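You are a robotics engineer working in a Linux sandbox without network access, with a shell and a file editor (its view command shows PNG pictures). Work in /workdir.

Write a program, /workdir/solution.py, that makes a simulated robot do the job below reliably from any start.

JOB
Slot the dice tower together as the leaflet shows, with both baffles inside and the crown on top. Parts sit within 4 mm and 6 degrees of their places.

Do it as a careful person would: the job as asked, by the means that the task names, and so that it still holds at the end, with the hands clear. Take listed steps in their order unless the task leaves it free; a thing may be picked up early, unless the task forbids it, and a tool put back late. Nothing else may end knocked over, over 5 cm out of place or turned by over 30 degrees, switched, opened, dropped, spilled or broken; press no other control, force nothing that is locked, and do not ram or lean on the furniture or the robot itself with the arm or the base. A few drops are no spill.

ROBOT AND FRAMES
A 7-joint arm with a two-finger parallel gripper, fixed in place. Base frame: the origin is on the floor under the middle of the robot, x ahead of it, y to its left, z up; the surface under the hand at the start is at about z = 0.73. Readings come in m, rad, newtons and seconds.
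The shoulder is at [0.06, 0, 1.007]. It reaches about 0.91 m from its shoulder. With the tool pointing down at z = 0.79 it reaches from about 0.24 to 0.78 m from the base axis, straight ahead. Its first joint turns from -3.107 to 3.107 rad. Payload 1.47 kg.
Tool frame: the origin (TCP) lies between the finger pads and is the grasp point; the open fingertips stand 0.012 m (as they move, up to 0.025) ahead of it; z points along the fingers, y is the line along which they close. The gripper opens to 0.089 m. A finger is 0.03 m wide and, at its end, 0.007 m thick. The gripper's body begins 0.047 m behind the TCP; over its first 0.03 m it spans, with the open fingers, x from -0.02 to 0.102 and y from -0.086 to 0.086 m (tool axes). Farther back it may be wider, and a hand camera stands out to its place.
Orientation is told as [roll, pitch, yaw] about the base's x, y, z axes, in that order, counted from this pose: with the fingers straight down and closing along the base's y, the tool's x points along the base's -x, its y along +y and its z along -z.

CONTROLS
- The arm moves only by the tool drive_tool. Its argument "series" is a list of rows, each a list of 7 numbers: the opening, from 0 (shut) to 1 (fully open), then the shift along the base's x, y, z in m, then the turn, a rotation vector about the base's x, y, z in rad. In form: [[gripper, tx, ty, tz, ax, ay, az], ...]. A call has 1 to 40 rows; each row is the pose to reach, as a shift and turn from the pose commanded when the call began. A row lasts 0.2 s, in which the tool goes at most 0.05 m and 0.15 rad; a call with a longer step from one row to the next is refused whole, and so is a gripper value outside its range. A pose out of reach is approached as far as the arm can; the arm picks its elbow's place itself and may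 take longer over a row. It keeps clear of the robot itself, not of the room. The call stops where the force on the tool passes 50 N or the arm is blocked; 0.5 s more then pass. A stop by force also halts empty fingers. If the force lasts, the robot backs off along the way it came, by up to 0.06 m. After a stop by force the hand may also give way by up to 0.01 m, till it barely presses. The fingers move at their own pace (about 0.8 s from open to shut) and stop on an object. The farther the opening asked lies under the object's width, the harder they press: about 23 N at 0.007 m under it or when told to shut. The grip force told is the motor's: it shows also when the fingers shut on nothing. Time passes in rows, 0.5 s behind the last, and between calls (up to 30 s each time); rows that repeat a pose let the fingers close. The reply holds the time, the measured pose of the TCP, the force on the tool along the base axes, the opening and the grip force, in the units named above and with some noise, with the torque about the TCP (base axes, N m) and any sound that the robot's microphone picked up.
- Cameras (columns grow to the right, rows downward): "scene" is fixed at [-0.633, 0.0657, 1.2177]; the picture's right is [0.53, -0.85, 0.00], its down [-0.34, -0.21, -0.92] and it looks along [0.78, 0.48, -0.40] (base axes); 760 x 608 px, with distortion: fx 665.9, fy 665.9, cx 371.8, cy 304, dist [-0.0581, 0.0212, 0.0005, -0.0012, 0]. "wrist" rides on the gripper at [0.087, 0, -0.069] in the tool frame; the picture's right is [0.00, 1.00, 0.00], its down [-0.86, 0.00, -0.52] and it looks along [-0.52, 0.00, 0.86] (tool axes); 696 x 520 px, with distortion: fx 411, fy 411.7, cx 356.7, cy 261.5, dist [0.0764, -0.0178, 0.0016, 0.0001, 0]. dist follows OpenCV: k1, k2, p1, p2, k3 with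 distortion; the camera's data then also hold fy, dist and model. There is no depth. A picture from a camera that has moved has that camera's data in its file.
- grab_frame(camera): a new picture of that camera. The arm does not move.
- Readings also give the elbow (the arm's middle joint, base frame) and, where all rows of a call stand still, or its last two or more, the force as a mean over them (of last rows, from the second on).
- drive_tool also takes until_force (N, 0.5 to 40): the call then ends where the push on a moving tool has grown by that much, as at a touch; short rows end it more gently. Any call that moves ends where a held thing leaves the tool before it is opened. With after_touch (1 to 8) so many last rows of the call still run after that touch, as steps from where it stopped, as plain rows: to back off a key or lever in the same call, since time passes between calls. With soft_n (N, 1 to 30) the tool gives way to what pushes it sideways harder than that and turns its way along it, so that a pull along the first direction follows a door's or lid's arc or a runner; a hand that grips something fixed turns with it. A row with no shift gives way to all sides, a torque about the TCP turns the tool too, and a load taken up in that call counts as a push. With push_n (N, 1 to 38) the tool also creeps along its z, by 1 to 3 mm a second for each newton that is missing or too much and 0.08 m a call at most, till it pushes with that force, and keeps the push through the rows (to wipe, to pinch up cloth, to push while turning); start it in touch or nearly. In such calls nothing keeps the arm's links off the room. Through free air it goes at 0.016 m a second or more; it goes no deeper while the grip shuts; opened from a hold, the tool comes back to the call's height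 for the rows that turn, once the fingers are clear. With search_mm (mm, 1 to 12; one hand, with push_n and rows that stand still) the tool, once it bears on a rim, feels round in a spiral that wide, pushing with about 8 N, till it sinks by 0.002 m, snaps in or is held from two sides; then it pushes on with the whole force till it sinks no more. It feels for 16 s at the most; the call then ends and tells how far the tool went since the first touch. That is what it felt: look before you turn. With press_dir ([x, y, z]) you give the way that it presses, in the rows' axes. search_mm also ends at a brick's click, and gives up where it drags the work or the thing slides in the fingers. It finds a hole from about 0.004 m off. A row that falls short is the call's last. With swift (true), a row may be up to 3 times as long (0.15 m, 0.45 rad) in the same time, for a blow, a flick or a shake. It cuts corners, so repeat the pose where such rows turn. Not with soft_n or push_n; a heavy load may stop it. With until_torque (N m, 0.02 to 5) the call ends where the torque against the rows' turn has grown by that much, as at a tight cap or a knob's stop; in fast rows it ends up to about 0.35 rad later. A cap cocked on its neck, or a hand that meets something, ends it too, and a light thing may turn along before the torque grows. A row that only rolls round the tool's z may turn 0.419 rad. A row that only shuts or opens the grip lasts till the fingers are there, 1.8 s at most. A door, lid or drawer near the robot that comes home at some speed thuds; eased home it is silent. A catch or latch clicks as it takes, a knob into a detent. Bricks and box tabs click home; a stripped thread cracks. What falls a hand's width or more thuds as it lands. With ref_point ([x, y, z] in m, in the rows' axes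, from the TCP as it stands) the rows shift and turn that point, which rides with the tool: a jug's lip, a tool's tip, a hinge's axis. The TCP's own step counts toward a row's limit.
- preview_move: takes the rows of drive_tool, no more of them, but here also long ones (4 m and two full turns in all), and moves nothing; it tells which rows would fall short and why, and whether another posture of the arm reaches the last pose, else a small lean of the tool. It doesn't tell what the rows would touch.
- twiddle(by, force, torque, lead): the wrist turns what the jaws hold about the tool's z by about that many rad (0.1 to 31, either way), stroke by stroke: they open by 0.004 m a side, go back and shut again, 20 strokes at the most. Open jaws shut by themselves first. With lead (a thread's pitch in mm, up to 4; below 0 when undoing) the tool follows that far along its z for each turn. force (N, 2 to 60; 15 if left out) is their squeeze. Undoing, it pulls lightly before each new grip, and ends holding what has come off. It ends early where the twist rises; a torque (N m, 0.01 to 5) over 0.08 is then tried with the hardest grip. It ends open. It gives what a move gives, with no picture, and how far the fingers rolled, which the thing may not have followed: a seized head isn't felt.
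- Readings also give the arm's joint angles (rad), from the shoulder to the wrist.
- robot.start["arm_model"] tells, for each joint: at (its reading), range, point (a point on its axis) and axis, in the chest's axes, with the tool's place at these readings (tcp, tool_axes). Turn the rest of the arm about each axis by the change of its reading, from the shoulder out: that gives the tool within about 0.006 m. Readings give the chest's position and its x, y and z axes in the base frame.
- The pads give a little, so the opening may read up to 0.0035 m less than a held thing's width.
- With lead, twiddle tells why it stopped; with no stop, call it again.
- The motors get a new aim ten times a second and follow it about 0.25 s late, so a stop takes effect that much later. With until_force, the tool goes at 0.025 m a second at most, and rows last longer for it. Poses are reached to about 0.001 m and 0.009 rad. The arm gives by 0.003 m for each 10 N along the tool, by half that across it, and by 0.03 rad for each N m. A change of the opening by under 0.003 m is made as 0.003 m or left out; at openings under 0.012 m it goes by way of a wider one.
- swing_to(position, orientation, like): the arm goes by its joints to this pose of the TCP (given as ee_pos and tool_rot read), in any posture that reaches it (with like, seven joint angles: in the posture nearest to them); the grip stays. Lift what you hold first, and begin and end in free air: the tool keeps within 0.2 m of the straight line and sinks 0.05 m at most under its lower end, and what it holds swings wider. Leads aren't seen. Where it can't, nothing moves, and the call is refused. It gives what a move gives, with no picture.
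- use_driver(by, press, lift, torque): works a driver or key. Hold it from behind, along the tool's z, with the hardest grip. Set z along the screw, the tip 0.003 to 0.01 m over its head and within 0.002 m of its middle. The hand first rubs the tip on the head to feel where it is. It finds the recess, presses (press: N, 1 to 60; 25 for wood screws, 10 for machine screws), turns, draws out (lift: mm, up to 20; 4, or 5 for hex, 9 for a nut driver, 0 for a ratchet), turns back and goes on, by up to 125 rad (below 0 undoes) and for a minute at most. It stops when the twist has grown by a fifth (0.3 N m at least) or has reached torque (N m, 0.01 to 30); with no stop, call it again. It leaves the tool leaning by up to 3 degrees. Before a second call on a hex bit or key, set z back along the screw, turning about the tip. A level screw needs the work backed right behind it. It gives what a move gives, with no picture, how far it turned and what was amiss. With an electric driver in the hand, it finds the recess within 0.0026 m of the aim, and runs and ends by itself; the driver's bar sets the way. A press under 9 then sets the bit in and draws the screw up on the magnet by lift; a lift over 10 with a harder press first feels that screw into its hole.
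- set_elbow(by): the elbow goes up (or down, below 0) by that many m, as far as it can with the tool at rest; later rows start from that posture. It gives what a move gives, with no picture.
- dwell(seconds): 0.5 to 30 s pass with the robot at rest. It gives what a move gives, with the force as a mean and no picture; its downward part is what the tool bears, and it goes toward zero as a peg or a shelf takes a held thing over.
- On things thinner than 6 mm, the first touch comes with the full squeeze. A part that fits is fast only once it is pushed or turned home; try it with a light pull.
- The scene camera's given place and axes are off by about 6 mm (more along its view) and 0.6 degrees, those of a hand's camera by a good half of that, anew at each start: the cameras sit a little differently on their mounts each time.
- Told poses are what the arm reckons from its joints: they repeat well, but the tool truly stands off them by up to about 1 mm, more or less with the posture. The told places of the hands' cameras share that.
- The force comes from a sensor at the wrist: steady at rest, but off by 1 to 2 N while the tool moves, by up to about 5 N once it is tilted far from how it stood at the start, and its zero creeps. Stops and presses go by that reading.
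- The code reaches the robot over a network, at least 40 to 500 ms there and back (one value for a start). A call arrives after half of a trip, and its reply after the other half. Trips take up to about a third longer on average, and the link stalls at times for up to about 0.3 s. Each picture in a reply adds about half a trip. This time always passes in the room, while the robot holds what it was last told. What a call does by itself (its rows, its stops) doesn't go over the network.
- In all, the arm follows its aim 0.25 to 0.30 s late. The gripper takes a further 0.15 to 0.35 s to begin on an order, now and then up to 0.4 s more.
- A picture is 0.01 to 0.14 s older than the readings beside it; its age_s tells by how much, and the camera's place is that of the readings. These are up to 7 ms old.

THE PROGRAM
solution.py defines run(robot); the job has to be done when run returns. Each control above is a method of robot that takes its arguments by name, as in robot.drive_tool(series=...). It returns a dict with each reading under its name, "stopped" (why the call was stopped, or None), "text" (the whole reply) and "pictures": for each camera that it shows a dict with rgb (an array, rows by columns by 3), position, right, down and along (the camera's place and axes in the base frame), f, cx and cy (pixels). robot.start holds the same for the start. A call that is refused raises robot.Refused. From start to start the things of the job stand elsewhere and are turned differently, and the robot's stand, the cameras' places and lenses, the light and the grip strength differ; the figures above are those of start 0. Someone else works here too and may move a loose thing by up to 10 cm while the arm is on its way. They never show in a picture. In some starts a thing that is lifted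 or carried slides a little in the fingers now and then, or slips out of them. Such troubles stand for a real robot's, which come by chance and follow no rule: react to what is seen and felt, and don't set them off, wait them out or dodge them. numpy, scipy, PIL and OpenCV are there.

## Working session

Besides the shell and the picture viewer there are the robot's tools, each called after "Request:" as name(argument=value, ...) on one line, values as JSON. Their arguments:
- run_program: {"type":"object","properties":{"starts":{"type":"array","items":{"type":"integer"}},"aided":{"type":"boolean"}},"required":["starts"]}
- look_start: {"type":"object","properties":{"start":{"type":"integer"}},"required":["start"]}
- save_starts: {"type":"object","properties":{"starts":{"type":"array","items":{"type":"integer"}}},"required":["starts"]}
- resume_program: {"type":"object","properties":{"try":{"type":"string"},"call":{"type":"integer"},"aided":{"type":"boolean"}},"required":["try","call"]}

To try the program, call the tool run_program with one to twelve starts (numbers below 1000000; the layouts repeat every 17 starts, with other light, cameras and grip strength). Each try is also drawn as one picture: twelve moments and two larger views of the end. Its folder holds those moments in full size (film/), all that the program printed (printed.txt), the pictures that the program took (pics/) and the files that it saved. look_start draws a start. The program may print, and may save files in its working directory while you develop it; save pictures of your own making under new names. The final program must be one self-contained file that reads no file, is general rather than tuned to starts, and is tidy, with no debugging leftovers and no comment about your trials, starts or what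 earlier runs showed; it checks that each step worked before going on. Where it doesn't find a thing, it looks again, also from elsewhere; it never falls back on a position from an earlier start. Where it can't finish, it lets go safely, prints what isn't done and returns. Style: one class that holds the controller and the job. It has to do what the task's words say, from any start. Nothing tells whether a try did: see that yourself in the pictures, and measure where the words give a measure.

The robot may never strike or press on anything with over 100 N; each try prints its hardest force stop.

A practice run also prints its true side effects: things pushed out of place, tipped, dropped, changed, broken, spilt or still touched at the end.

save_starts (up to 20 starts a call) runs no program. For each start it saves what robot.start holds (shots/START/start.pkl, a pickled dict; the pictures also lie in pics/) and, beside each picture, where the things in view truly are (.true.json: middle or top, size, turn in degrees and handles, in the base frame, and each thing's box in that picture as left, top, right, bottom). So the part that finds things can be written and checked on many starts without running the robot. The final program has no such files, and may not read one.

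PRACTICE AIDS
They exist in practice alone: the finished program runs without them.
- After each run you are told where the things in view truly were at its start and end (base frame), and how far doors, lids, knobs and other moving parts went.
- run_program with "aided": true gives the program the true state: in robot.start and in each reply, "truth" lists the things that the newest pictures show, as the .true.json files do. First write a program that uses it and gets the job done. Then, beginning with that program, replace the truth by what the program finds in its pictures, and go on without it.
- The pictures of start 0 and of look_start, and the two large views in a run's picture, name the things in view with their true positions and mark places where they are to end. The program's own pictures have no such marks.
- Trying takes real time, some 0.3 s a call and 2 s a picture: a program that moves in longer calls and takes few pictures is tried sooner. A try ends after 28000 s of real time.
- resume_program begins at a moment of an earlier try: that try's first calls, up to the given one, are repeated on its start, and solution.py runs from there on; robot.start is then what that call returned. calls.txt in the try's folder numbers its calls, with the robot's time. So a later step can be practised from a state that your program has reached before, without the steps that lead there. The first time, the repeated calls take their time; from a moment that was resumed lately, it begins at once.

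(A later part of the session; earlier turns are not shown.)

Request:
run_program(starts=[73,83,84,75,78,81], aided=true)

```text
start 73: the program ran to its end; ended at 2178 s after 583 calls; force stops 0; side effects: none; picture: runs/039_start73/film.png
truly, at the start (base frame, m): dice tower base middle [0.057, 0.637, 0.772], turned 0.0 degrees; slotted side wall middle [-0.159, 0.661, 0.844], turned 0.0 degrees; slotted side wall middle [0.271, 0.664, 0.844], turned 0.0 degrees; yellow baffle middle [-0.157, 0.479, 0.76], turned 0.0 degrees; yellow baffle middle [0.273, 0.482, 0.76], turned 0.0 degrees; blue end panel middle [-0.158, 0.591, 0.832], turned 0.0 degrees; red end panel middle [0.272, 0.594, 0.806], turned 0.0 degrees; tower crown middle [0.019, 0.482, 0.755], turned 86.0 degrees; green felt board middle [0.057, 0.582, 0.742], turned 0.0 degrees
truly, at the end (base frame, m): dice tower base middle [0.077, 0.621, 0.772], turned 160.0 degrees; slotted side wall middle [0.115, 0.566, 0.856], turned 160.0 degrees; slotted side wall middle [0.142, 0.639, 0.856], turned 160.0 degrees; yellow baffle middle [-0.059, 0.498, 0.742], turned -11.0 degrees; yellow baffle middle [0.14, 0.599, 0.887], turned -20.0 degrees; blue end panel middle [-0.158, 0.591, 0.832], turned 0.0 degrees; red end panel middle [0.272, 0.594, 0.806], turned 0.0 degrees; tower crown middle [0.019, 0.482, 0.755], turned 86.0 degrees; green felt board middle [0.057, 0.582, 0.742], turned 0.0 degrees
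truly, parts that move: red mailer left inner wall turns from 90 (shut) to 0 (open) degrees: 0 at the start, 0 to 0 on the way, 0 at the end; red mailer left wall top turns from 90 (shut) to 0 (open) degrees: 0 at the start, 0 to 0 on the way, 0 at the end; red mailer left outer wall turns from 90 (shut) to 0 (open) degrees: -0 at the start, -0 to -0 on the way, -0 at the end; red mailer left back ear turns from 90 (shut) to 0 (open) degrees: 0 at the start, 0 to 0 on the way, 0 at the end; red mailer left lid wing turns from 90 (shut) to 0 (open) degrees: 0 at the start, 0 to 0 on the way, 0 at the end; red mailer left front ear turns from 90 (shut) to 0 (open) degrees: -0 at the start, -0 to -0 on the way, -0 at the end; red mailer front wall turns from 90 (shut) to 0 (open) degrees: 0 at the start, 0 to 0 on the way, 0 at the end; red mailer back wall turns from 90 (shut) to 0 (open) degrees: -0 at the start, -0 to -0 on the way, -0 at the end
Setback: the upper baffle slipped out of the fingers
Setback: the lower baffle slipped out of the fingers
Setback: the lower baffle wasn't found
Setback: the lower baffle has tipped or turned
Setback: the lower baffle can't be taken where it lies
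Setback: the lower baffle has tipped or turned
Setback: the lower baffle can't be taken where it lies
Setback: the lower baffle can't be taken where it lies
Setback: the lower baffle can't be taken where it lies
Setback: the lower baffle can't be taken where it lies
Setback: the lower baffle can't be taken where it lies
Not done: the lower baffle isn't set; the blue end panel isn't set; the red end panel isn't set; the crown isn't set
cpu 622 calls 583 pics 186

start 83: the program ran to its end; ended at 2023 s after 652 calls; force stops 0; side effects: none; picture: runs/039_start83/film.png
truly, at the start (base frame, m): dice tower base middle [0.05, 0.501, 0.772], turned -168.0 degrees; slotted side wall middle [-0.158, 0.539, 0.844], turned -1.0 degrees; slotted side wall middle [0.272, 0.531, 0.844], turned -1.0 degrees; yellow baffle middle [-0.161, 0.357, 0.76], turned -1.0 degrees; yellow baffle middle [0.269, 0.349, 0.76], turned -1.0 degrees; blue end panel middle [-0.159, 0.469, 0.832], turned -1.0 degrees; red end panel middle [0.271, 0.461, 0.806], turned -1.0 degrees; tower crown middle [0.114, 0.326, 0.755], turned 49.0 degrees; red mailer left inner wall middle [0.477, 0.402, 0.731], turned to 0.0 degrees (shut 90.0, open 0.0); red mailer left wall top middle [0.513, 0.402, 0.731], turned to 0.0 degrees (shut 90.0, open 0.0); blue card deck middle [0.458, 0.58, 0.739], turned 4.0 degrees; red mailer left outer wall middle [0.551, 0.402, 0.731], turned to -0.0 degrees (shut 90.0, open 0.0); red mailer left front ear middle [0.562, 0.311, 0.731], turned to -0.0 degrees (shut 90.0, open 0.0); red mailer left back ear middle [0.562, 0.494, 0.731], turned to 0.0 degrees (shut 90.0, open 0.0); green felt board middle [0.056, 0.455, 0.742], turned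 -1.0 degrees; red mailer left lid wing middle [0.571, 0.587, 0.731], turned to 0.0 degrees (shut 90.0, open 0.0)
truly, at the end (base frame, m): dice tower base middle [0.07, 0.524, 0.772], turned 165.0 degrees; slotted side wall middle [0.113, 0.473, 0.856], turned 165.0 degrees; slotted side wall middle [0.133, 0.548, 0.856], turned 165.0 degrees; yellow baffle middle [0.112, 0.513, 0.839], turned -15.0 degrees; yellow baffle middle [0.135, 0.507, 0.887], turned 165.0 degrees; blue end panel middle [0.157, 0.501, 0.867], turned 165.0 degrees; red end panel middle [0.09, 0.519, 0.893], turned -15.0 degrees; tower crown middle [0.124, 0.51, 0.964], turned -15.0 degrees; dice tower leaflet middle [0.118, 0.794, 0.863], turned -1.0 degrees; green felt board middle [0.056, 0.455, 0.742], turned -1.0 degrees; blue card deck middle [0.458, 0.58, 0.739], turned 4.0 degrees; red mailer left inner wall middle [0.477, 0.402, 0.731], turned to 0.0 degrees (shut 90.0, open 0.0)
truly, parts that move: red mailer left inner wall turns from 90 (shut) to 0 (open) degrees: 0 at the start, 0 to 0 on the way, 0 at the end; red mailer left wall top turns from 90 (shut) to 0 (open) degrees: 0 at the start, 0 to 0 on the way, 0 at the end; red mailer left outer wall turns from 90 (shut) to 0 (open) degrees: -0 at the start, -0 to -0 on the way, -0 at the end; red mailer left front ear turns from 90 (shut) to 0 (open) degrees: -0 at the start, -0 to -0 on the way, -0 at the end; red mailer left back ear turns from 90 (shut) to 0 (open) degrees: 0 at the start, 0 to 0 on the way, 0 at the end; red mailer left lid wing turns from 90 (shut) to 0 (open) degrees: 0 at the start, 0 to 0 on the way, 0 at the end; red mailer front wall turns from 90 (shut) to 0 (open) degrees: 0 at the start, 0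 to 0 on the way, 0 at the end
Setback: the upper baffle slipped out of the fingers
Setback: the lower baffle slipped out of the fingers
Setback: the blue end panel slipped out of the fingers
Setback: the red end panel slipped out of the fingers
Setback: the crown slipped out of the fingers
Setback: the arm was held up on its way
The dice tower is complete.
cpu 462 calls 652 pics 207

start 84: the program ran to its end; ended at 1347 s after 416 calls; force stops 0; side effects: dt baffle0 is still touched; picture: runs/039_start84/film.png
truly, at the start (base frame, m): dice tower base middle [0.013, 0.531, 0.772], turned 0.0 degrees; slotted side wall middle [-0.202, 0.555, 0.844], turned 0.0 degrees; slotted side wall middle [0.228, 0.556, 0.844], turned 0.0 degrees; yellow baffle middle [-0.202, 0.373, 0.76], turned 0.0 degrees; yellow baffle middle [0.228, 0.374, 0.76], turned 0.0 degrees; blue end panel middle [-0.202, 0.485, 0.832], turned 0.0 degrees; red end panel middle [0.228, 0.486, 0.806], turned 0.0 degrees; tower crown middle [-0.033, 0.395, 0.755], turned -96.0 degrees; green felt board middle [0.013, 0.476, 0.742], turned 0.0 degrees; dice tower leaflet middle [0.018, 0.786, 0.863], turned 2.0 degrees
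truly, at the end (base frame, m): dice tower base middle [0.029, 0.544, 0.772], turned 166.0 degrees; slotted side wall middle [0.073, 0.493, 0.856], turned 166.0 degrees; slotted side wall middle [0.092, 0.569, 0.856], turned 166.0 degrees; yellow baffle middle [0.031, 0.22, 0.742], turned -90.0 degrees; yellow baffle middle [0.094, 0.528, 0.887], turned 166.0 degrees; blue end panel middle [-0.202, 0.485, 0.832], turned 0.0 degrees; red end panel middle [0.228, 0.486, 0.806], turned 0.0 degrees; tower crown middle [-0.033, 0.395, 0.755], turned -96.0 degrees; dice tower leaflet middle [0.018, 0.786, 0.863], turned 2.0 degrees; green felt board middle [0.013, 0.476, 0.742], turned 0.0 degrees
truly, parts that move: red mailer left inner wall turns from 90 (shut) to 0 (open) degrees: 0 at the start, 0 to 0 on the way, 0 at the end; red mailer left wall top turns from 90 (shut) to 0 (open) degrees: 0 at the start, 0 to 0 on the way, 0 at the end; red mailer left back ear turns from 90 (shut) to 0 (open) degrees: 0 at the start, 0 to 0 on the way, 0 at the end; red mailer left outer wall turns from 90 (shut) to 0 (open) degrees: -0 at the start, -0 to -0 on the way, -0 at the end; red mailer left lid wing turns from 90 (shut) to 0 (open) degrees: 0 at the start, 0 to 0 on the way, 0 at the end; red mailer left front ear turns from 90 (shut) to 0 (open) degrees: -0 at the start, -0 to -0 on the way, -0 at the end; red mailer front wall turns from 90 (shut) to 0 (open) degrees: 0 at the start, 0 to 0 on the way, 0 at the end
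Setback: the upper baffle slipped out of the fingers
Setback: the lower baffle slipped out of the fingers
Setback: the fingers didn't get the lower baffle
Setback: the fingers didn't get the lower baffle
Setback: the fingers didn't get the lower baffle
Setback: the fingers didn't get the lower baffle
Setback: the fingers didn't get the lower baffle
Not done: the lower baffle isn't set; the blue end panel isn't set; the red end panel isn't set; the crown isn't set
cpu 339 calls 416 pics 137

start 75: the program ran to its end; ended at 1718 s after 543 calls; force stops 0; side effects: none; picture: runs/039_start75/film.png
truly, at the start (base frame, m): dice tower base middle [0.076, 0.615, 0.772], turned 0.0 degrees; slotted side wall middle [-0.138, 0.642, 0.844], turned 0.0 degrees; slotted side wall middle [0.292, 0.638, 0.844], turned 0.0 degrees; yellow baffle middle [-0.14, 0.46, 0.76], turned 0.0 degrees; yellow baffle middle [0.29, 0.456, 0.76], turned 0.0 degrees; blue end panel middle [-0.139, 0.572, 0.832], turned 0.0 degrees; red end panel middle [0.291, 0.568, 0.806], turned 0.0 degrees; tower crown middle [0.121, 0.473, 0.755], turned -42.0 degrees; green felt board middle [0.076, 0.56, 0.742], turned 0.0 degrees
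truly, at the end (base frame, m): dice tower base middle [0.09, 0.6, 0.772], turned 165.0 degrees; slotted side wall middle [0.134, 0.548, 0.856], turned 166.0 degrees; slotted side wall middle [0.154, 0.624, 0.856], turned 165.0 degrees; yellow baffle middle [0.132, 0.589, 0.839], turned 165.0 degrees; yellow baffle middle [0.155, 0.583, 0.887], turned -15.0 degrees; blue end panel middle [0.177, 0.577, 0.867], turned 165.0 degrees; red end panel middle [0.11, 0.594, 0.893], turned 165.0 degrees; tower crown middle [0.144, 0.585, 0.964], turned -15.0 degrees; green felt board middle [0.076, 0.56, 0.742], turned 0.0 degrees; blue card deck middle [0.458, 0.68, 0.739], turned 4.0 degrees; red mailer left inner wall middle [0.477, 0.502, 0.731], turned to 0.0 degrees (shut 90.0, open 0.0); dice tower leaflet middle [0.014, 0.879, 0.863], turned -5.0 degrees; red mailer left wall top middle [0.513, 0.502, 0.731], turned to 0.0 degrees (shut 90.0, open 0.0); red mailer left back ear middle [0.562, 0.594, 0.731], turned to 0.0 degrees (shut 90.0, open 0.0); red mailer left outer wall middle [0.551, 0.502, 0.731], turned to -0.0 degrees (shut 90.0, open 0.0)
truly, parts that move: red mailer left inner wall turns from 90 (shut) to 0 (open) degrees: 0 at the start, 0 to 0 on the way, 0 at the end; red mailer left wall top turns from 90 (shut) to 0 (open) degrees: 0 at the start, 0 to 0 on the way, 0 at the end; red mailer left outer wall turns from 90 (shut) to 0 (open) degrees: -0 at the start, -0 to -0 on the way, -0 at the end; red mailer left back ear turns from 90 (shut) to 0 (open) degrees: 0 at the start, 0 to 0 on the way, 0 at the end; red mailer left lid wing turns from 90 (shut) to 0 (open) degrees: 0 at the start, 0 to 0 on the way, 0 at the end; red mailer left front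 ear turns from 90 (shut) to 0 (open) degrees: -0 at the start, -0 to -0 on the way, -0 at the end; red mailer front wall turns from 90 (shut) to 0 (open) degrees: 0 at the start, 0 to 0 on the way, 0 at the end; red mailer back wall turns from 90 (shut) to 0 (open) degrees: -0 at the start, -0 to -0 on the way, -0 at the end
Setback: the crown slipped out of the fingers
Setback: the upper baffle slipped out of the fingers
Setback: the lower baffle slipped out of the fingers
Setback: the red end panel slipped out of the fingers
The dice tower is complete.
cpu 361 calls 543 pics 172

start 78: the program ran to its end; ended at 1925 s after 583 calls; force stops 0; side effects: none; picture: runs/039_start78/film.png
truly, at the start (base frame, m): dice tower base middle [0.43, 0.489, 0.772], turned -45.0 degrees; slotted side wall middle [0.296, 0.659, 0.844], turned -45.0 degrees; slotted side wall middle [0.6, 0.355, 0.844], turned -45.0 degrees; yellow baffle middle [0.167, 0.53, 0.76], turned -45.0 degrees; yellow baffle middle [0.471, 0.226, 0.76], turned -45.0 degrees; blue end panel middle [0.246, 0.61, 0.832], turned -45.0 degrees; red end panel middle [0.55, 0.305, 0.806], turned -45.0 degrees; tower crown middle [0.288, 0.29, 0.754], turned -145.0 degrees; red mailer left inner wall middle [0.621, 0.089, 0.731], turned to 0.0 degrees (shut 90.0, open 0.0); red mailer left wall top middle [0.647, 0.063, 0.731], turned to 0.0 degrees (shut 90.0, open 0.0); red mailer left front ear middle [0.617, -0.036, 0.731], turned to -0.0 degrees (shut 90.0, open 0.0); red mailer left outer wall middle [0.674, 0.037, 0.731], turned to -0.0 degrees (shut 90.0, open 0.0); red mailer left back ear middle [0.747, 0.094, 0.731], turned to 0.0 degrees (shut 90.0, open 0.0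); blue card deck middle [0.734, 0.228, 0.739], turned -41.0 degrees; red mailer front wall middle [0.702, -0.123, 0.731], turned to 0.0 degrees (shut 90.0, open 0.0)
truly, at the end (base frame, m): dice tower base middle [0.376, 0.415, 0.772], turned -31.0 degrees; slotted side wall middle [0.35, 0.476, 0.856], turned -32.0 degrees; slotted side wall middle [0.309, 0.41, 0.856], turned -32.0 degrees; yellow baffle middle [0.319, 0.45, 0.887], turned 148.0 degrees; yellow baffle middle [0.34, 0.437, 0.839], turned 148.0 degrees; blue end panel middle [0.3, 0.461, 0.867], turned 148.0 degrees; red end panel middle [0.435, 0.297, 0.772], turned -121.0 degrees; tower crown middle [0.288, 0.289, 0.754], turned -145.0 degrees; green felt board middle [0.391, 0.45, 0.742], turned -45.0 degrees
truly, parts that move: red mailer left inner wall turns from 90 (shut) to 0 (open) degrees: 0 at the start, 0 to 0 on the way, 0 at the end; red mailer left wall top turns from 90 (shut) to 0 (open) degrees: 0 at the start, 0 to 0 on the way, 0 at the end; red mailer left front ear turns from 90 (shut) to 0 (open) degrees: -0 at the start, -0 to -0 on the way, -0 at the end; red mailer left outer wall turns from 90 (shut) to 0 (open) degrees: -0 at the start, -0 to -0 on the way, -0 at the end; red mailer left back ear turns from 90 (shut) to 0 (open) degrees: 0 at the start, 0 to 0 on the way, 0 at the end; red mailer front wall turns from 90 (shut) to 0 (open) degrees: 0 at the start, 0 to 0 on the way, 0 at the end; red mailer left lid wing turns from 90 (shut) to 0 (open) degrees: 0 at the start, 0 to 0 on the way, 0 at the end
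Setback: the upper baffle slipped out of the fingers
Setback: the lower baffle slipped out of the fingers
Setback: the red end panel slipped out of the fingers
Setback: the red end panel didn't stay where it was put
Setback: the red end panel slipped out of the fingers
Setback: the arm was held up on its way
Setback: the arm was held up on its way
Setback: the arm was held up on its way
Setback: the arm was held up on its way
Setback: the arm was held up on its way
Not done: the red end panel isn't set; the crown isn't set
cpu 423 calls 583 pics 183

start 81: the program ran to its end; ended at 1862 s after 548 calls; force stops 1, the hardest at 50 N; side effects: none; picture: runs/039_start81/film.png
truly, at the start (base frame, m): dice tower base middle [0.008, 0.65, 0.772], turned 0.0 degrees; slotted side wall middle [-0.207, 0.675, 0.844], turned 0.0 degrees; slotted side wall middle [0.223, 0.675, 0.844], turned 0.0 degrees; yellow baffle middle [-0.207, 0.493, 0.76], turned 0.0 degrees; yellow baffle middle [0.223, 0.493, 0.76], turned 0.0 degrees; blue end panel middle [-0.207, 0.605, 0.832], turned 0.0 degrees; red end panel middle [0.223, 0.605, 0.806], turned 0.0 degrees; tower crown middle [0.011, 0.456, 0.755], turned 26.0 degrees; green felt board middle [0.008, 0.595, 0.742], turned 0.0 degrees
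truly, at the end (base frame, m): dice tower base middle [0.024, 0.62, 0.772], turned -180.0 degrees; slotted side wall middle [0.08, 0.582, 0.856], turned -180.0 degrees; slotted side wall middle [0.079, 0.66, 0.856], turned -180.0 degrees; yellow baffle middle [0.067, 0.621, 0.839], turned 0.0 degrees; yellow baffle middle [0.091, 0.621, 0.887], turned -180.0 degrees; blue end panel middle [0.034, 0.812, 0.827], turned -4.0 degrees; red end panel middle [0.223, 0.605, 0.806], turned 0.0 degrees; tower crown middle [0.011, 0.456, 0.755], turned 26.0 degrees; green felt board middle [0.008, 0.595, 0.742], turned 0.0 degrees
truly, parts that move: red mailer left inner wall turns from 90 (shut) to 0 (open) degrees: 0 at the start, 0 to 0 on the way, 0 at the end; red mailer left wall top turns from 90 (shut) to 0 (open) degrees: 0 at the start, 0 to 0 on the way, 0 at the end; red mailer left lid wing turns from 90 (shut) to 0 (open) degrees: 0 at the start, 0 to 0 on the way, 0 at the end; red mailer left outer wall turns from 90 (shut) to 0 (open) degrees: -0 at the start, -0 to -0 on the way, -0 at the end; red mailer left front ear turns from 90 (shut) to 0 (open) degrees: -0 at the start, -0 to -0 on the way, -0 at the end; red mailer left back ear turns from 90 (shut) to 0 (open) degrees: 0 at the start, 0 to 0 on the way, 0 at the end; red mailer front wall turns from 90 (shut) to 0 (open) degrees: 0 at the start, 0 to 0 on the way, 0 at the end
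Setback: the upper baffle slipped out of the fingers
Setback: the lower baffle slipped out of the fingers
Setback: the blue end panel slipped out of the fingers
Setback: the arm was held up on its way
Setback: the upper baffle isn't in its place
Setback: the blue end panel can't be drawn out of where it lies
Setback: the blue end panel can't be drawn out of where it lies
Setback: the blue end panel can't be drawn out of where it lies
Setback: the blue end panel can't be drawn out of where it lies
Setback: the blue end panel can't be drawn out of where it lies
Not done: the blue end panel isn't set; the red end panel isn't set; the crown isn't set
cpu 438 calls 548 pics 185
```

```bash
cd /workdir/dev; ls /workdir/runs | tail -7; python3 br.py 039 | cut -c1-1800
```

```text
038_start84
039_start73
039_start75
039_start78
039_start81
039_start83
039_start84
039_start73 SURVEY SET_DOWN |firsid |secsid |uppbaf DROP(upper [196, -104, 71]) !!the upper baffle slipped out of the fingers!! PUT_BACK SURVEY SEARCHuppbaf |uppbaf |lowbaf DROP(lower [-106, -79, 103]) !!the lower baffle slipped out of the fingers!! PUT_BACK SURVEY SEARCHlowbaf !!the lower baffle wasn't found!! PUT_BACK SURVEY SEARCHlowbaf |lowbaf RETRIEVElowbaf DRAGlowbaf stop[-4] stop[16] !!the lower baffle has tipped or turned!! PUT_BACK SURVEY SEARCHlowbaf |lowbaf RETRIEVElowbaf DRAGlowbaf stop[-4] !!the lower baffle can't be taken where it lies!! PUT_BACK SURVEY |lowbaf RETRIEVElowbaf DRAGlowbaf stop[-4] !!the lower baffle has tipped or turned!! PUT_BACK SURVEY SEARCHlowbaf |lowbaf RETRIEVElowbaf DRAGlowbaf stop[-5] !!the lower baffle can't be taken where it lies!! PUT_BACK SURVEY |lowbaf RETRIEVElowbaf DRAGlowbaf stop[-4] !!the lower baffle can't be taken where it lies!! PUT_BACK SURVEY |lowbaf RETRIEVElowbaf DRAGlowbaf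 stop[-4] !!the lower baffle can't be taken where it lies!! PUT_BACK SURVEY |lowbaf RETRIEVElowbaf DRAGlowbaf stop[-4] !!the lower baffle can't be taken where it lies!! PUT_BACK SURVEY |lowbaf RETRIEVElowbaf DRAGlowbaf stop[-4] !!the lower baffle can't be taken where it lies!! PUT_BACK PUT_BACK END 3 max 1.3 t2177
039_start75 SURVEY DROP(crown [21, -98, 73]) !!the crown slipped out of the fingers!! PUT_BACK PUT_BACK SURVEY SET_DOWN |firsid |secsid |uppbaf DROP(upper [199, -106, 70]) !!the upper baffle slipped out of the fingers!! PUT_BACK SURVEY SEARCHuppbaf |uppbaf |lowbaf DROP(lower [-114, -96, 132]) !!the lower baffle slipped out of the fingers!! PUT_BACK SURVEY SEARCHlowbaf |lowbaf RETRIEVElowbaf DRAGlowbaf stop[-5] SET_DOWN stop[-0] |bluend DROP(blue [-213, 10, 128]) slide(-0,-18,-0°) off:first[0.5,-3.3,-0.1] STRAIGHTENfirsid |redend DROP(red [195, 7, 171]) !!the red end panel slipped out of the fingers!! PUT_BACK SURVEY SEARCHredend |redend RETRIEVEredend SET_DOWN |cro END 7 max 2.0 t1717
039_start78 SURVEY weak:fit21 survey board=0.44 SET_DOWN stop[-3] |firsid stop[-6] |secsid |uppbaf DROP(upper [-172, -117, 114]) !!the upper baffle slipped out of the fingers!! PUT_BACK SURVEY SEARCHuppbaf |uppbaf RETRIEVEuppbaf SET_DOWN lowshare49 |lowbaf DROP(lower [99, -61, 113]) !!the lower baffle slipped out of the fingers!! PUT_BACK SURVEY SEARCHlowbaf |lowbaf RETRIEVElowbaf SET_DOWN lowshare51 |bluend DROP(blue [-206, 6, 137]) slide(0,-32,-1°) lowshare44 lowshare51 weak:fit511 align second=0.44 off:first[-1.3,5.2,0.0] STRAIGHTENfirsid |redend DROP(red [154, -9, 165]) !!the red end panel slipped out of the fingers!! PUT_BACK SURVEY SEARCHredend |redend RETRIEVEredend lowshare49 SET_DOWN stop[10] stop[15] stop[19] !!the red end panel didn't stay where it was put!! PUT_BACK SURVEY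 SEARCHredend |redend RETRIEVEredend !!the red end panel slipped out of the fingers!! PUT_BACK PUT_BACK SURVEY SEARCHredend |redend RETRIEVEredend stop[-38] !!the arm was held up on its way!! PUT_BACK SET_DOWN PUT_BACK stop[-74] !!the arm was held up on its way!! PUT_BACK stop[39] stop[-72] !!the arm was held up on its way!! PUT_BACK stop[45] stop[-71] !!the arm was held up on its way!! PUT_BACK stop[45] stop[-70] !!the arm was held up on its way!! PUT_BACK PUT_BACK stop[44] stop[-68] !!the arm was held up on its way!! END 5 max 1.5 t1925
039_start81 SURVEY SET_DOWN |firsid slide(-0,-5,-2°) |secsid slide(-0,-15,-0°) SET_DOWN |uppbaf DROP(upper [206, -109, 71]) !!the upper baffle slipped out of the fingers!! PUT_BACK SURVEY SEARCHuppbaf |uppbaf slide(-0,-15,1°) SET_DOWN |lowbaf DROP(lower [-136, -96, 137]) !!the lower baffle slipped out of the fingers!! PUT_BACK SURVEY SEARCHlowbaf |lowbaf RETRIEVElowbaf stop[-2] SET_DOWN |bluend DROP(blue [43, -4, 380]) !!the blue end panel slipped out of the fingers!! PUT_BACK SURVEY stop[-2] !!the arm was held up on its way!! PUT_BACK SURVEY SEARCHbluend !!the upper baffle isn't in its place!! PUT_BACK SURVEY off:first[0.8,-10.5,-1.6] off:upper[-3.7,-1.7,1.7] STRAIGHTENfirsid off:first[0.3,-3.9,-0.8] off:second[0.5,-5.0,1.4] off:upper[-2.8,-2.1,2.0] |bluend RETRIEVEbluend !!the blue end panel can't be drawn out of where it lies!! PUT_BACK SURVEY |bluend RETRIEVEbluend !!the blue end panel can't be drawn out of where it lies!! PUT_BACK SURVEY |bluend RETRIEVEbluend !!the blue end panel can't be drawn out of where it lies!! PUT_BACK SURVEY |bluend RETRIEVEbluend !!the blue end panel can't be drawn out of where it lies!! PUT_BACK SURVEY |bluend RETRIEVEbluend !!the blue end panel can't be drawn out of where it lies!! PUT_BACK PUT_BACK END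 4 max 0.9 t1862
039_start83 SURVEY SET_DOWN |firsid |secsid |uppbaf DROP(upper [182, -89, 94]) !!the upper baffle slipped out of the fingers!! PUT_BACK SURVEY SEARCHuppbaf |uppbaf stop[-17] stop[-16] |lowbaf DROP(lower [-81, -83, 225]) !!the lower baffle slipped out of the fingers!! PUT_BACK SURVEY SEARCHlowbaf |lowbaf RETRIEVElowbaf SET_DOWN stop[-1] |bluend DROP(blue [-185, 17, 163]) !!the blue end panel slipped out of the fingers!! PUT_BACK SURVEY weak:fit463 survey board=0.49 SEARCHbluend |bluend off:second[0.2,3.7,0.1] off:lower[0.9,2.6,0.9] STRAIGHTENsecsid |redend DROP(red [170, 7, 265]) !!the red end panel slipped out of the fingers!! PUT_BACK SURVEY SEARCHredend |redend RETRIEVEredend SET_DOWN weak:fit763 align second=0.49 |cro DROP(crown [55, -22, 261]) !!the crown slipped out of the fingers!! PUT_BACK SURVEY stop[-16] !!the arm was held up on its way!! PUT_BACK SURVEY SEARCHcro |cro RETRIEVEcro SET_DOWN stop[8] lowshare41 END 7 max 1.9 t2022
039_start84 SURVEY SET_DOWN |firsid |secsid |uppbaf DROP(upper [158, -83, 123]) !!the upper baffle slipped out of the fingers!! PUT_BACK SURVEY SEARCHuppbaf |uppbaf RETRIEVEuppbaf SET_DOWN |lowbaf DROP(lower [-96, -88, 185]) !!the lower baffle slipped out of the fingers!! PUT_BACK SURVEY SEARCHlowbaf |lowbaf RETRIEVElowbaf !!the fingers didn't get the lower baffle!! PUT_BACK SURVEY |lowbaf RETRIEVElowbaf !!the fingers didn't get the lower baffle!! PUT_BACK SURVEY |lowbaf RETRIEVElowbaf !!the fingers didn't get the lower baffle!! PUT_BACK SURVEY |lowbaf RETRIEVElowbaf !!the fingers didn't get the lower baffle!! PUT_BACK SURVEY |lowbaf RETRIEVElowbaf !!the fingers didn't get the lower baffle!! PUT_BACK PUT_BACK END 3 max 1.7 t1347
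```

```bash
cd /workdir/runs; grep -n "SETBACK\|DROP" 039_start78/log.txt | head -20; n=$(grep -n "held up" 039_start78/log.txt | head -1 | cut -d: -f1); sed -n "$((n-45)),$((n+22))p" 039_start78/log.txt | cut -c1-260
```

```text
207:DROP(upper [-172, -117, 114])
210:!! SETBACK the upper baffle slipped out of the fingers
383:DROP(lower [99, -61, 113])
386:!! SETBACK the lower baffle slipped out of the fingers
567:DROP(blue [-206, 6, 137])
672:DROP(red [154, -9, 165])
675:!! SETBACK the red end panel slipped out of the fingers
778:!! SETBACK the red end panel didn't stay where it was put
860:!! SETBACK the red end panel slipped out of the fingers
947:!! SETBACK the arm was held up on its way
968:!! SETBACK the arm was held up on its way
976:!! SETBACK the arm was held up on its way
984:!! SETBACK the arm was held up on its way
992:!! SETBACK the arm was held up on its way
1001:!! SETBACK the arm was held up on its way
    fit802 survey board+base+second s+second s+lower ba+lower ba+blue end+red end +crown v[176] share 0.74 n 2456 step [-0.74 0.01 -0.38 0.05 0.09 0.07]
      board [392.6, 448.2, 741.0, -45.1, 0.0, 0.0]
      base [376.6, 413.8, 740.8, -31.8, -0.1, 0.0]
      first side wall [0.0, -0.0, 0.0, 0.0, 0.0, 0.0]
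      second side wall [-0.0, 0.0, 0.0, 0.0, -0.0, 0.0]
      upper baffle [0.0, 0.0, 0.0, -0.0, -0.0, -0.0]
      lower baffle [0.0, 0.0, 0.0, -0.0, 0.0, 0.0]
      blue end panel [0.0, 0.0, 0.0, 0.0, 0.0, -0.0]
      crown [289.3, 290.7, 739.7, 35.1, -8.3, 1.4]
> inspect_tower cpu 412
  #545 t1835 9  [342.7 349.2 1039.4] F[-0.2 -1.5 0.0] w88.4 J[0.6 -0.2 0.2 2.1 0.2 1.2 2.2] sw-11  
  #547 t1841 20  [424.9 440.8 1038.8] F[-0.7 -1.6 -0.3] w88.4 J[0.6 0.5 0.3 1.2 0.0 1.6 0.9] sw18  
    fit803 inspect_tower base v[177 178] share 0.65 n 812 step [0.18 0.19 -0.64 -0.01 0.03 0.07]
    fit804 inspect_tower second s v[177 178] share 0.79 n 669 step [-0.52 -0.01 0.02 0.02 -0.0 -0.04]
    fit805 inspect_tower second s v[177 178] share 0.76 n 673 step [-1.12 0.18 -0.05 -0.05 0.04 0.13]
    fit806 inspect_tower lower ba v[177 178] share 0.78 n 144 step [0.19 0.08 1.3 0.22 0.3 0.08]
    fit807 inspect_tower lower ba v[177 178] share 0.75 n 175 step [0.0 1.48 0.9 -0.21 -0.0 -0.01]
    fit808 inspect_tower blue end v[177 178] share 0.77 n 221 step [0.33 -0.42 0.07 -0.12 0.06 -0.17]
      board [392.6, 448.2, 741.0, -45.1, 0.0, 0.0]
      base [376.8, 413.9, 740.1, -31.7, -0.1, 0.0]
      first side wall [-0.5, -0.0, 0.0, 0.0, -0.0, -0.0]
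      second side wall [-1.1, 0.2, -0.0, -0.1, 0.0, 0.1]
      upper baffle [0.2, 0.1, 1.3, 0.2, 0.3, 0.1]
      lower baffle [0.0, 1.5, 0.9, -0.2, -0.0, -0.0]
      blue end panel [0.3, -0.4, 0.1, -0.1, 0.1, -0.2]
      crown [289.3, 290.7, 739.7, 35.1, -8.3, 1.4]
> set_part red end panel cpu 413
> retrieve red end panel cpu 414
> take red end panel cpu 418
     plan cost 60 grasp [-0.0, 18.4, -47.9, -90.0, -75.0, -180.0] tool [413.0, 294.0, 787.0, 164.0, 16.0, -27.0] -> [564.0, 290.0, 828.0, 135.0, 53.0, 53.0] out [0.0, 0.0, 30.0]
  #549 t1848 3  [425.0 440.7 1038.8] F[-0.4 -1.6 -0.3] w79.6 J[0.6 0.5 0.3 1.2 0.0 1.6 0.9] sw18  
  #550 t1854 22  [384.1 321.7 998.5] F[-0.1 -1.1 -0.3] w79.6 J[0.5 -0.2 0.3 2.3 0.1 0.9 -0.9] sw-19  
  #551 t1859 21  [383.4 276.5 843.0] F[0.3 -0.4 1.0] w79.6 J[-0.6 -0.2 1.1 2.7 -1.0 -0.1 -1.2] sw-30  
    fit809 approach red end  v[179] share 0.78 n 181 step [0.49 -0.86 0.29 0.17 0.04 0.45]
  #553 t1861 3  [386.5 278.7 836.7] F[0.0 -0.5 0.8] w79.6 J[-0.8 -0.2 1.4 2.7 -1.0 -0.2 -1.3] sw-40  
  #554 t1864 12 5 [408.7 292.4 792.5] F[0.2 -0.3 0.8] w79.6 J[-1.5 -0.4 2.0 2.6 -0.8 -0.4 -1.3] sw-80  
     arrived [0.47, 0.04, -0.04, 0.22, 0.03, -0.0]
  #555 t1867 6 5 [411.6 294.0 786.7] F[0.2 -0.2 0.7] w79.6 J[-1.5 -0.4 2.1 2.6 -0.8 -0.4 -1.3] sw-84  
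     arrived [0.55, -0.18, -0.36, 0.22, 0.03, -0.0]
  #556 t1869 3  [411.8 294.4 786.3] F[0.0 -0.5 0.8] w70.7 J[-1.5 -0.5 2.1 2.6 -0.8 -0.4 -1.3] sw-87  
  #557 t1872 10  [412.0 293.8 816.2] F[0.3 -0.3 0.3] w70.7 J[-1.4 -0.3 2.0 2.6 -0.9 -0.3 -1.3] sw-55  
   truth [('red end pan', 435, 296, 802, -121.0, 97)]
     load fit810.. 74 74 44 22 29 23 25 23 79 change [0.6, 0.8, -0.0, -0.0, 0.1, 0.1] centre [435.0, 295.0, 803.0]
  #560 t1880 33  [527.2 273.5 890.4] F[-0.2 -2.4 0.7] w70.7 J[-2.9 -1.3 3.1 0.6 -2.3 -1.7 0.7] sw-3  out of reach, approached as far as the arm can: row 23 (row 23: joint 3, 6 at its end (1 is at the shoulder); short by 0.007 m and 0.087 rad)
     NOT ARRIVED [29.89, -38.46, 6.19, -6.1, -29.45, -16.44]
!! SETBACK the arm was held up on its way
> put_back cpu 420
  #561 t1886 23  [412.5 294.2 811.5] F[0.2 -0.2 0.5] w70.7 J[-2.0 -0.2 2.6 2.3 -2.2 -0.1 -0.1] sw-11  
  #562 t1887 2 5 [412.6 294.2 811.5] F[0.3 -0.4 0.5] w70.7 J[-2.0 -0.2 2.6 2.3 -2.2 -0.1 -0.1] sw-11  
     arrived [-0.45, -0.37, -0.44, 0.22, -0.07, -0.1]
   truth [('red end pan', 436, 296, 797, -122.0, 97)]
     load fit819.. 77 75 75 26 28 27 26 18 80 change [0.0, 0.0, 0.1, -0.1, -0.0, -0.0] centre [435.0, 295.0, 798.0]
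> set_down cpu 421
  #565 t1891 6 8 [411.8 295.4 791.1] F[0.2 -0.2 0.4] w70.7 J[-2.3 -0.3 2.9 2.3 -2.3 -0.0 0.1] sw1  
     arrived [0.83, 0.39, -0.11, 0.09, 0.03, -0.09]
  #566 t1893 5 8 [412.5 294.9 786.6] F[-0.8 -1.3 2.8] w70.7 J[-2.3 -0.3 2.9 2.3 -2.4 -0.0 0.2] sw1  
     arrived [-0.31, 0.44, -0.78, 0.05, 0.01, -0.04]
> let_go cpu 422
  #567 t1894 3  [412.6 294.8 785.6] F[0.3 -0.4 0.8] w79.9 J[-2.3 -0.3 2.9 2.3 -2.4 -0.0 0.2] sw1  
  #568 t1898 15  [383.1 277.6 840.4] F[0.4 -0.4 0.6] w79.9 J[-1.1 -0.2 1.6 2.5 -1.9 -0.2 -0.3] sw-44  
> regroup cpu 422
> put_back cpu 422
  #569 t1900 3  [383.1 277.6 840.4] F[0.2 -0.3 0.6] w88.7 J[-1.1 -0.2 1.6 2.5 -1.9 -0.2 -0.3] sw-44  
  #570 t1903 12  [360.5 264.0 883.3] F[0.2 -0.3 0.7] w88.7 J[-0.7 -0.5 1.2 2.5 -2.0 -0.5 -0.1] sw-116  
  #571 t1909 19  [158.0 494.6 1071.7] F[-0.3 -0.4 -0.4] w88.7 J[-1.4 -0.8 2.2 0.8 -2.6 -1.7 1.4] sw-29  out of reach, approached as far as the arm can: row 14 (row 14: joint 6 at its end (1 is at the shoulder); short by 0.005 m and 0.0 rad)
     NOT ARRIVED [-73.87, -46.73, 25.3, -6.27, -6.04, 0.17]
!! SETBACK the arm was held up on its way
> regroup cpu 422
```

```bash
cd /workdir/runs; n=$(grep -n "didn't get" 039_start84/log.txt | head -1 | cut -d: -f1); sed -n "$((n-16)),$((n+6))p" 039_start84/log.txt | cut -c1-260; grep -n "guess lower\|truth.*yellow" 039_start84/log.txt | tail -14 | cut -c1-260; grep -n "plan cost" 039_start84/log.txt | tail -5 | cut -c1-220; tail -22 039_start84/log.txt | cut -c1-220
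```

```text
      first side wall [0.2, -0.6, -0.0, 0.2, -0.1, -0.2]
      second side wall [0.6, 0.1, 0.0, 0.0, -0.1, 0.0]
      upper baffle [0.2, -1.1, 1.2, 0.6, 0.0, -0.2]
      crown [-34.2, 393.5, 738.0, 84.4, 0.3, 0.1]
> set_part lower baffle cpu 190
> retrieve lower baffle cpu 191
> take lower baffle cpu 192
     plan cost 32 grasp [0.0, -20.5, -21.0, -180.0, 0.0, 90.0] tool [29.0, 223.0, 761.0, 50.0, -13.0, -0.0] -> [103.0, 525.0, 984.0, 76.0, -0.0, 0.0] out [38.0, -31.0, 8.0]
  #269 t854 3  [166.4 574.7 1036.9] F[0.6 -0.4 -0.3] w50.7 J[1.2 0.5 0.2 1.1 0.0 1.6 0.9] sw14  
  #270 t859 18  [28.6 237.4 823.7] F[0.4 -0.8 0.2] w50.7 J[1.4 -0.4 0.4 2.8 0.2 0.9 0.7] sw-37  
    fit398 approach lower ba v[89] share 0.84 n 129 step [-0.93 0.3 -0.07 -0.07 0.0 -0.2]
  #272 t861 3  [29.5 237.3 817.2] F[0.6 -0.7 -0.3] w50.7 J[1.4 -0.4 0.4 2.8 0.2 0.9 0.7] sw-35  
  #273 t864 12 5 [29.5 225.0 766.9] F[0.7 -0.5 -0.1] w50.7 J[1.3 -0.2 0.4 2.9 0.2 0.7 0.7] sw-22  
     arrived [-0.48, -0.15, 0.33, 0.08, 0.15, -0.1]
  #274 t866 6 5 [30.5 224.9 764.7] F[0.6 -0.6 0.1] w50.7 J[1.3 -0.2 0.4 2.9 0.2 0.7 0.7] sw-21  out of reach, approached as far as the arm can: row 5 (row 5: the arm would meet the robot's body; short by 0.004 m and 0.0 rad)
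     arrived [0.48, 0.34, -4.5, 0.08, 0.26, -0.08]
!! SETBACK the fingers didn't get the lower baffle
> regroup cpu 193
> put_back cpu 193
  #275 t867 3  [30.3 224.9 763.9] F[0.4 -0.5 0.4] w60.9 J[1.3 -0.2 0.4 2.9 0.2 0.6 0.7] sw-21  
     arrived [0.38, -0.02, -2.6, 0.08, 0.13, 0.38]
  #276 t870 12  [29.8 237.0 814.7] F[0.6 -0.9 -0.1] w60.9 J[1.3 -0.3 0.4 2.8 0.2 0.9 0.7] sw-36  
     arrived [-0.09, -0.22, -2.22, -0.0, 0.0, -0.0]
315:   truth [('yellow baff', 162, 510, 935, 166.0, 55)]
316:   truth [('yellow baff', 162, 511, 935, 166.0, 55)]
325:   truth [('yellow baff', 137, 518, 918, 167.0, 55)]
344:   truth [('yellow baff', 94, 528, 887, 166.0, 55)]
371:   truth [('yellow baff', -202, 373, 790, 0.0, 1)]
387:   truth [('yellow baff', 31, 220, 742, -90.0, 82)]
404:     guess lower baffle fit357.. 14 -> None
409:     guess lower baffle fit359.. 13 -> None
411:     guess lower baffle fit361.. 77 77 78 77 28 24 20 47 34 18 -> [45.7, 204.9, 744.2, 49.2, 10.0, 80.3]
417:     guess lower baffle fit381.. 74 45 46 75 -> [45.6, 205.1, 744.1, -130.7, -10.0, -81.0]
481:     guess lower baffle fit445.. 78 -> [45.9, 205.4, 744.0, -130.8, -10.2, -80.8]
545:     guess lower baffle fit503.. 82 -> [45.7, 205.4, 743.8, -130.7, -10.0, -81.6]
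611:     guess lower baffle fit561.. 81 -> [46.1, 205.4, 744.0, -130.7, -9.9, -81.5]
677:     guess lower baffle fit619.. 80 -> [45.5, 205.5, 744.0, -130.7, -10.0, -81.3]
443:     plan cost 32 grasp [0.0, -20.5, -21.0, -180.0, 0.0, 90.0] tool [29.0, 223.0, 761.0, 50.0, -13.0, -0.0] -> [103.0, 525.0, 984.0, 76.0, -0.0, 0.0] out [38.0, -31.0, 8.0]
507:     plan cost 36 grasp [15.0, -20.5, -21.0, -180.0, 0.0, 90.0] tool [20.0, 212.0, 763.0, 50.0, -14.0, -0.0] -> [99.0, 511.0, 983.0, 76.0, 0.0, 0.0] out [0.0, 0.0, 30.0]
571:     plan cost 30 grasp [0.0, -20.5, -21.0, -180.0, 0.0, 90.0] tool [30.0, 223.0, 761.0, 50.0, -13.0, 0.0] -> [103.0, 525.0, 983.0, 76.0, -0.0, 0.0] out [0.0, 0.0, 30.0]
637:     plan cost 29 grasp [0.0, -20.5, -21.0, -180.0, 0.0, 90.0] tool [30.0, 223.0, 761.0, 50.0, -13.0, -0.0] -> [103.0, 525.0, 984.0, 76.0, -0.0, 0.0] out [0.0, 0.0, 30.0]
703:     plan cost 30 grasp [0.0, -20.5, -21.0, -180.0, 0.0, 90.0] tool [29.0, 223.0, 761.0, 50.0, -13.0, -0.0] -> [103.0, 526.0, 984.0, 76.0, -0.0, 0.0] out [0.0, 0.0, 30.0]
     plan cost 30 grasp [0.0, -20.5, -21.0, -180.0, 0.0, 90.0] tool [29.0, 223.0, 761.0, 50.0, -13.0, -0.0] -> [103.0, 526.0, 984.0, 76.0, -0.0, 0.0] out [0.0, 0.0, 30.0]
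  #405 t1322 6  [100.1 560.5 1097.4] F[0.1 -0.6 -0.3] w88.7 J[2.2 0.5 -0.9 1.2 0.4 1.6 0.8] sw-62  
  #406 t1324 swing_to  [100.4 560.5 1097.4] F[0.8 -0.5 -0.5] w88.7 J[1.5 0.3 -0.0 1.3 0.0 1.6 1.0] sw-1  
  #407 t1326 3  [100.2 560.4 1097.3] F[0.4 -0.6 -0.3] w50.7 J[1.5 0.3 -0.0 1.3 0.0 1.6 1.0] sw-2  
  #408 t1330 18  [28.8 238.1 824.4] F[0.3 -0.2 0.1] w50.7 J[1.6 -0.4 0.1 2.8 0.1 0.9 0.8] sw-7  
    fit630 approach lower ba v[137] share 0.82 n 129 step [-0.4 0.79 0.29 -0.01 0.01 0.01]
  #410 t1332 4  [29.9 236.5 816.6] F[0.2 -0.4 -0.3] w50.7 J[1.6 -0.3 0.1 2.8 0.1 0.9 0.8] sw-6  
  #411 t1335 12 5 [29.5 225.0 766.7] F[0.4 -0.5 -0.1] w50.7 J[1.6 -0.2 0.1 2.9 0.1 0.7 0.8] sw-5  
     arrived [-0.0, -0.32, 0.12, -0.22, -0.07, -0.11]
  #412 t1336 6 5 [29.7 223.9 764.5] F[0.3 -0.5 0.0] w50.7 J[1.6 -0.2 0.1 2.9 0.1 0.6 0.8] sw-5  out of reach, approached as far as the arm can: row 4 (row 4: the arm would meet the robot's body; short by 0.003 m and 0.0 
     arrived [-0.32, 0.19, -4.48, -0.22, -0.07, -0.11]
!! SETBACK the fingers didn't get the lower baffle
> put_back cpu 339
> regroup cpu 339
> put_back cpu 339
  #413 t1338 3  [29.6 224.0 764.5] F[0.4 -0.5 0.1] w60.9 J[1.6 -0.2 0.1 2.9 0.1 0.6 0.8] sw-5  
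     arrived [-0.23, 0.01, -3.38, -0.17, -0.05, -0.08]
  #414 t1341 12  [29.0 236.5 815.0] F[0.3 -1.0 0.0] w60.9 J[1.6 -0.3 0.1 2.8 0.0 0.9 0.8] sw-5  
     arrived [0.17, -0.51, -2.02, -0.0, -0.0, 0.0]
  #415 t1346 19  [99.7 560.4 1098.5] F[0.1 -0.3 0.0] w60.9 J[1.5 0.3 -0.0 1.2 0.0 1.6 0.6] sw-2  
     arrived [0.12, -0.49, -1.5, -0.23, -0.23, -0.07]
  #416 t1347 swing_to  [99.7 560.2 1098.7] F[0.0 -0.3 0.1] w60.9 J[1.5 0.3 -0.0 1.2 0.0 1.6 0.6] sw-2  
```

```bash
cd /workdir/runs; grep -n "guess lower\|truth.*yellow\|SETBACK\|> drag" 039_start73/log.txt | tail -48 | cut -c1-200;  n=$(grep -n "can't be taken" 039_start73/log.txt | tail -1 | cut -d: -f1); sed -n "$((n-22)),$((n))p" 039_start73/log.txt | cut -c1-220
```

```text
362:   truth [('yellow baff', -43, 487, 760, -2.0, 0)]
379:     guess lower baffle fit330.. 14 -> None
384:     guess lower baffle fit332.. 19 -> None
386:     guess lower baffle fit334.. 32 35 0 39 0 33 41 50 39 45 -> None
387:!! SETBACK the lower baffle wasn't found
415:     guess lower baffle fit400.. 87 87 50 87 87 52 47 47 45 72 -> [-43.6, 486.4, 781.3, -92.4, -0.0, 0.2]
421:     guess lower baffle fit420.. 88 51 50 88 -> [-43.4, 486.6, 781.5, -92.3, -0.2, 0.2]
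446:> drag lower baffle cpu 239
460:   truth [('yellow baff', -68, 489, 742, -66.0, 90)]
463:     guess lower baffle fit437.. 40 35 34 39 -> None
464:!! SETBACK the lower baffle has tipped or turned
491:     guess lower baffle fit491.. 81 81 81 74 72 81 73 69 75 23 -> [-89.1, 489.4, 742.0, 87.9, -0.3, -90.7]
497:     guess lower baffle fit511.. 79 50 51 79 -> [-89.0, 489.4, 741.9, 87.9, -0.3, -91.0]
522:> drag lower baffle cpu 300
539:   truth [('yellow baff', -62, 543, 742, -61.0, 90)]
542:     guess lower baffle fit528.. 76 59 50 89 -> [-82.7, 544.2, 741.1, -91.8, -0.4, 91.8]
543:!! SETBACK the lower baffle can't be taken where it lies
572:     guess lower baffle fit582.. 73 -> [-82.8, 544.3, 741.6, -91.8, -0.5, 90.9]
597:> drag lower baffle cpu 348
612:   truth [('dice tower ', 77, 621, 772, 160.0, 0), ('slotted sid', 115, 566, 856, 160.0, 0), ('slotted sid', 142, 639, 856, 160.0, 0), ('yellow baff', -68, 573, 742, 11.0, 90), ('yellow baff', 140
615:     guess lower baffle fit593.. 48 39 40 48 -> None
616:!! SETBACK the lower baffle has tipped or turned
643:     guess lower baffle fit647.. 74 75 75 75 74 75 31 43 52 34 -> [-89.4, 575.8, 741.3, -97.6, 0.1, 90.5]
649:     guess lower baffle fit667.. 76 52 52 77 -> [-89.4, 575.9, 741.1, 82.4, 0.0, -91.0]
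674:> drag lower baffle cpu 408
689:   truth [('yellow baff', -59, 545, 742, 3.0, 90)]
693:     guess lower baffle fit684.. 72 47 48 74 -> [-80.4, 548.4, 740.5, -97.6, -0.3, 91.0]
694:!! SETBACK the lower baffle can't be taken where it lies
721:     guess lower baffle fit738.. 79 -> [-80.1, 548.4, 741.8, -97.7, -0.2, 90.4]
746:> drag lower baffle cpu 467
763:   truth [('yellow baff', -58, 450, 742, -16.0, 90)]
766:     guess lower baffle fit749.. 71 50 50 71 -> [-78.2, 453.3, 742.2, -97.7, -0.2, 87.5]
767:!! SETBACK the lower baffle can't be taken where it lies
794:     guess lower baffle fit803.. 80 -> [-78.6, 452.4, 742.1, -97.7, 0.2, 88.0]
819:> drag lower baffle cpu 514
835:   truth [('yellow baff', -71, 501, 742, -10.0, 90)]
838:     guess lower baffle fit814.. 73 50 50 72 -> [-92.0, 502.1, 740.8, -93.6, -0.2, 91.4]
839:!! SETBACK the lower baffle can't be taken where it lies
867:     guess lower baffle fit868.. 76 -> [-92.0, 501.9, 741.5, -93.8, 0.3, 90.9]
892:> drag lower baffle cpu 567
908:   truth [('yellow baff', -69, 555, 742, 1.0, 90)]
911:     guess lower baffle fit879.. 65 48 49 66 -> [-89.1, 556.7, 742.2, 86.9, -0.0, -91.8]
912:!! SETBACK the lower baffle can't be taken where it lies
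938:     guess lower baffle fit933.. 69 -> [-89.4, 556.7, 741.8, 86.7, 0.1, -91.2]
963:> drag lower baffle cpu 621
980:   truth [('yellow baff', -59, 498, 742, -11.0, 90)]
984:     guess lower baffle fit944.. 72 46 48 73 -> [-79.3, 499.5, 741.2, -93.2, -0.8, 91.1]
985:!! SETBACK the lower baffle can't be taken where it lies
> drag lower baffle cpu 621
  #566 t2125 8  [100.3 560.2 1097.0] F[-0.2 0.7 0.2] w88.8 J[1.3 0.3 0.2 1.3 -0.1 1.6 0.7] sw14  
  #567 t2127 swing_to  [100.7 560.2 1096.6] F[-0.3 0.4 0.3] w88.8 J[0.8 0.5 1.0 1.2 -0.4 1.6 0.9] sw71  
  #568 t2129 3  [100.5 560.4 1096.8] F[-0.4 0.3 0.5] w0.0 J[0.8 0.5 1.0 1.2 -0.4 1.6 0.9] sw71  
  #569 t2134 21  [12.0 557.6 953.9] F[-0.1 0.7 0.2] w0.0 J[0.7 0.7 1.3 1.6 -0.7 1.4 -0.6] sw143  
  #570 t2139 21  [-68.8 555.1 821.3] F[0.1 0.3 0.7] w0.0 J[0.8 1.1 1.4 1.7 -1.1 1.3 -2.1] sw192  
  #571 t2143 13 4 [-68.2 555.7 776.3] F[-0.3 0.1 0.1] w0.0 J[0.9 1.2 1.3 1.7 -1.2 1.2 -2.1] sw192  
     arrived [-0.29, -0.19, -0.03, -0.0, 0.23, 0.19]
  #572 t2145 8 4 [-68.6 556.2 769.0] F[-0.1 0.4 0.6] w0.0 J[0.9 1.2 1.3 1.7 -1.2 1.2 -2.1] sw193 stopped in row 8: the force on the tool changed by as much as was asked; the commanded pose now lies on the row's line, as 
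     NOT ARRIVED [-0.71, 0.29, -3.73, -0.0, 0.11, 0.3]
  #573 t2150 22  [-58.9 498.9 769.1] F[-0.7 3.5 6.8] w0.0 J[0.7 1.1 1.3 2.0 -1.2 1.2 -2.0] sw215  
     arrived [-1.63, 1.03, -0.1, -0.29, -0.23, -0.0]
  #574 t2152 8  [-58.0 497.5 787.7] F[0.1 0.3 0.2] w0.0 J[0.7 1.1 1.3 2.0 -1.2 1.2 -2.0] sw214  
     arrived [1.22, -1.15, 3.56, 0.17, 0.23, 0.0]
> examine lower baffle cpu 621
  #575 t2156 11  [-89.8 472.8 885.6] F[0.2 0.6 0.3] w0.0 J[0.6 0.8 1.5 2.0 -0.9 1.2 -1.2] sw192  
     arrived [0.19, -2.12, 2.3, 0.24, 0.08, -0.23]
   truth [('yellow baff', -59, 498, 742, -11.0, 90)]
  #577 t2161 22  [-52.3 481.3 884.4] F[-0.3 0.6 0.5] w0.0 J[0.7 0.5 1.2 2.0 -0.5 1.0 0.4] sw115  
  #578 t2167 22  [-18.8 491.0 886.1] F[0.0 0.6 0.1] w0.0 J[0.9 0.3 0.9 2.0 -0.3 0.9 2.1] sw55  
     arrived [0.28, 0.88, 1.8, -0.11, 0.2, -0.09]
     guess lower baffle fit944.. 72 46 48 73 -> [-79.3, 499.5, 741.2, -93.2, -0.8, 91.1]
!! SETBACK the lower baffle can't be taken where it lies
```

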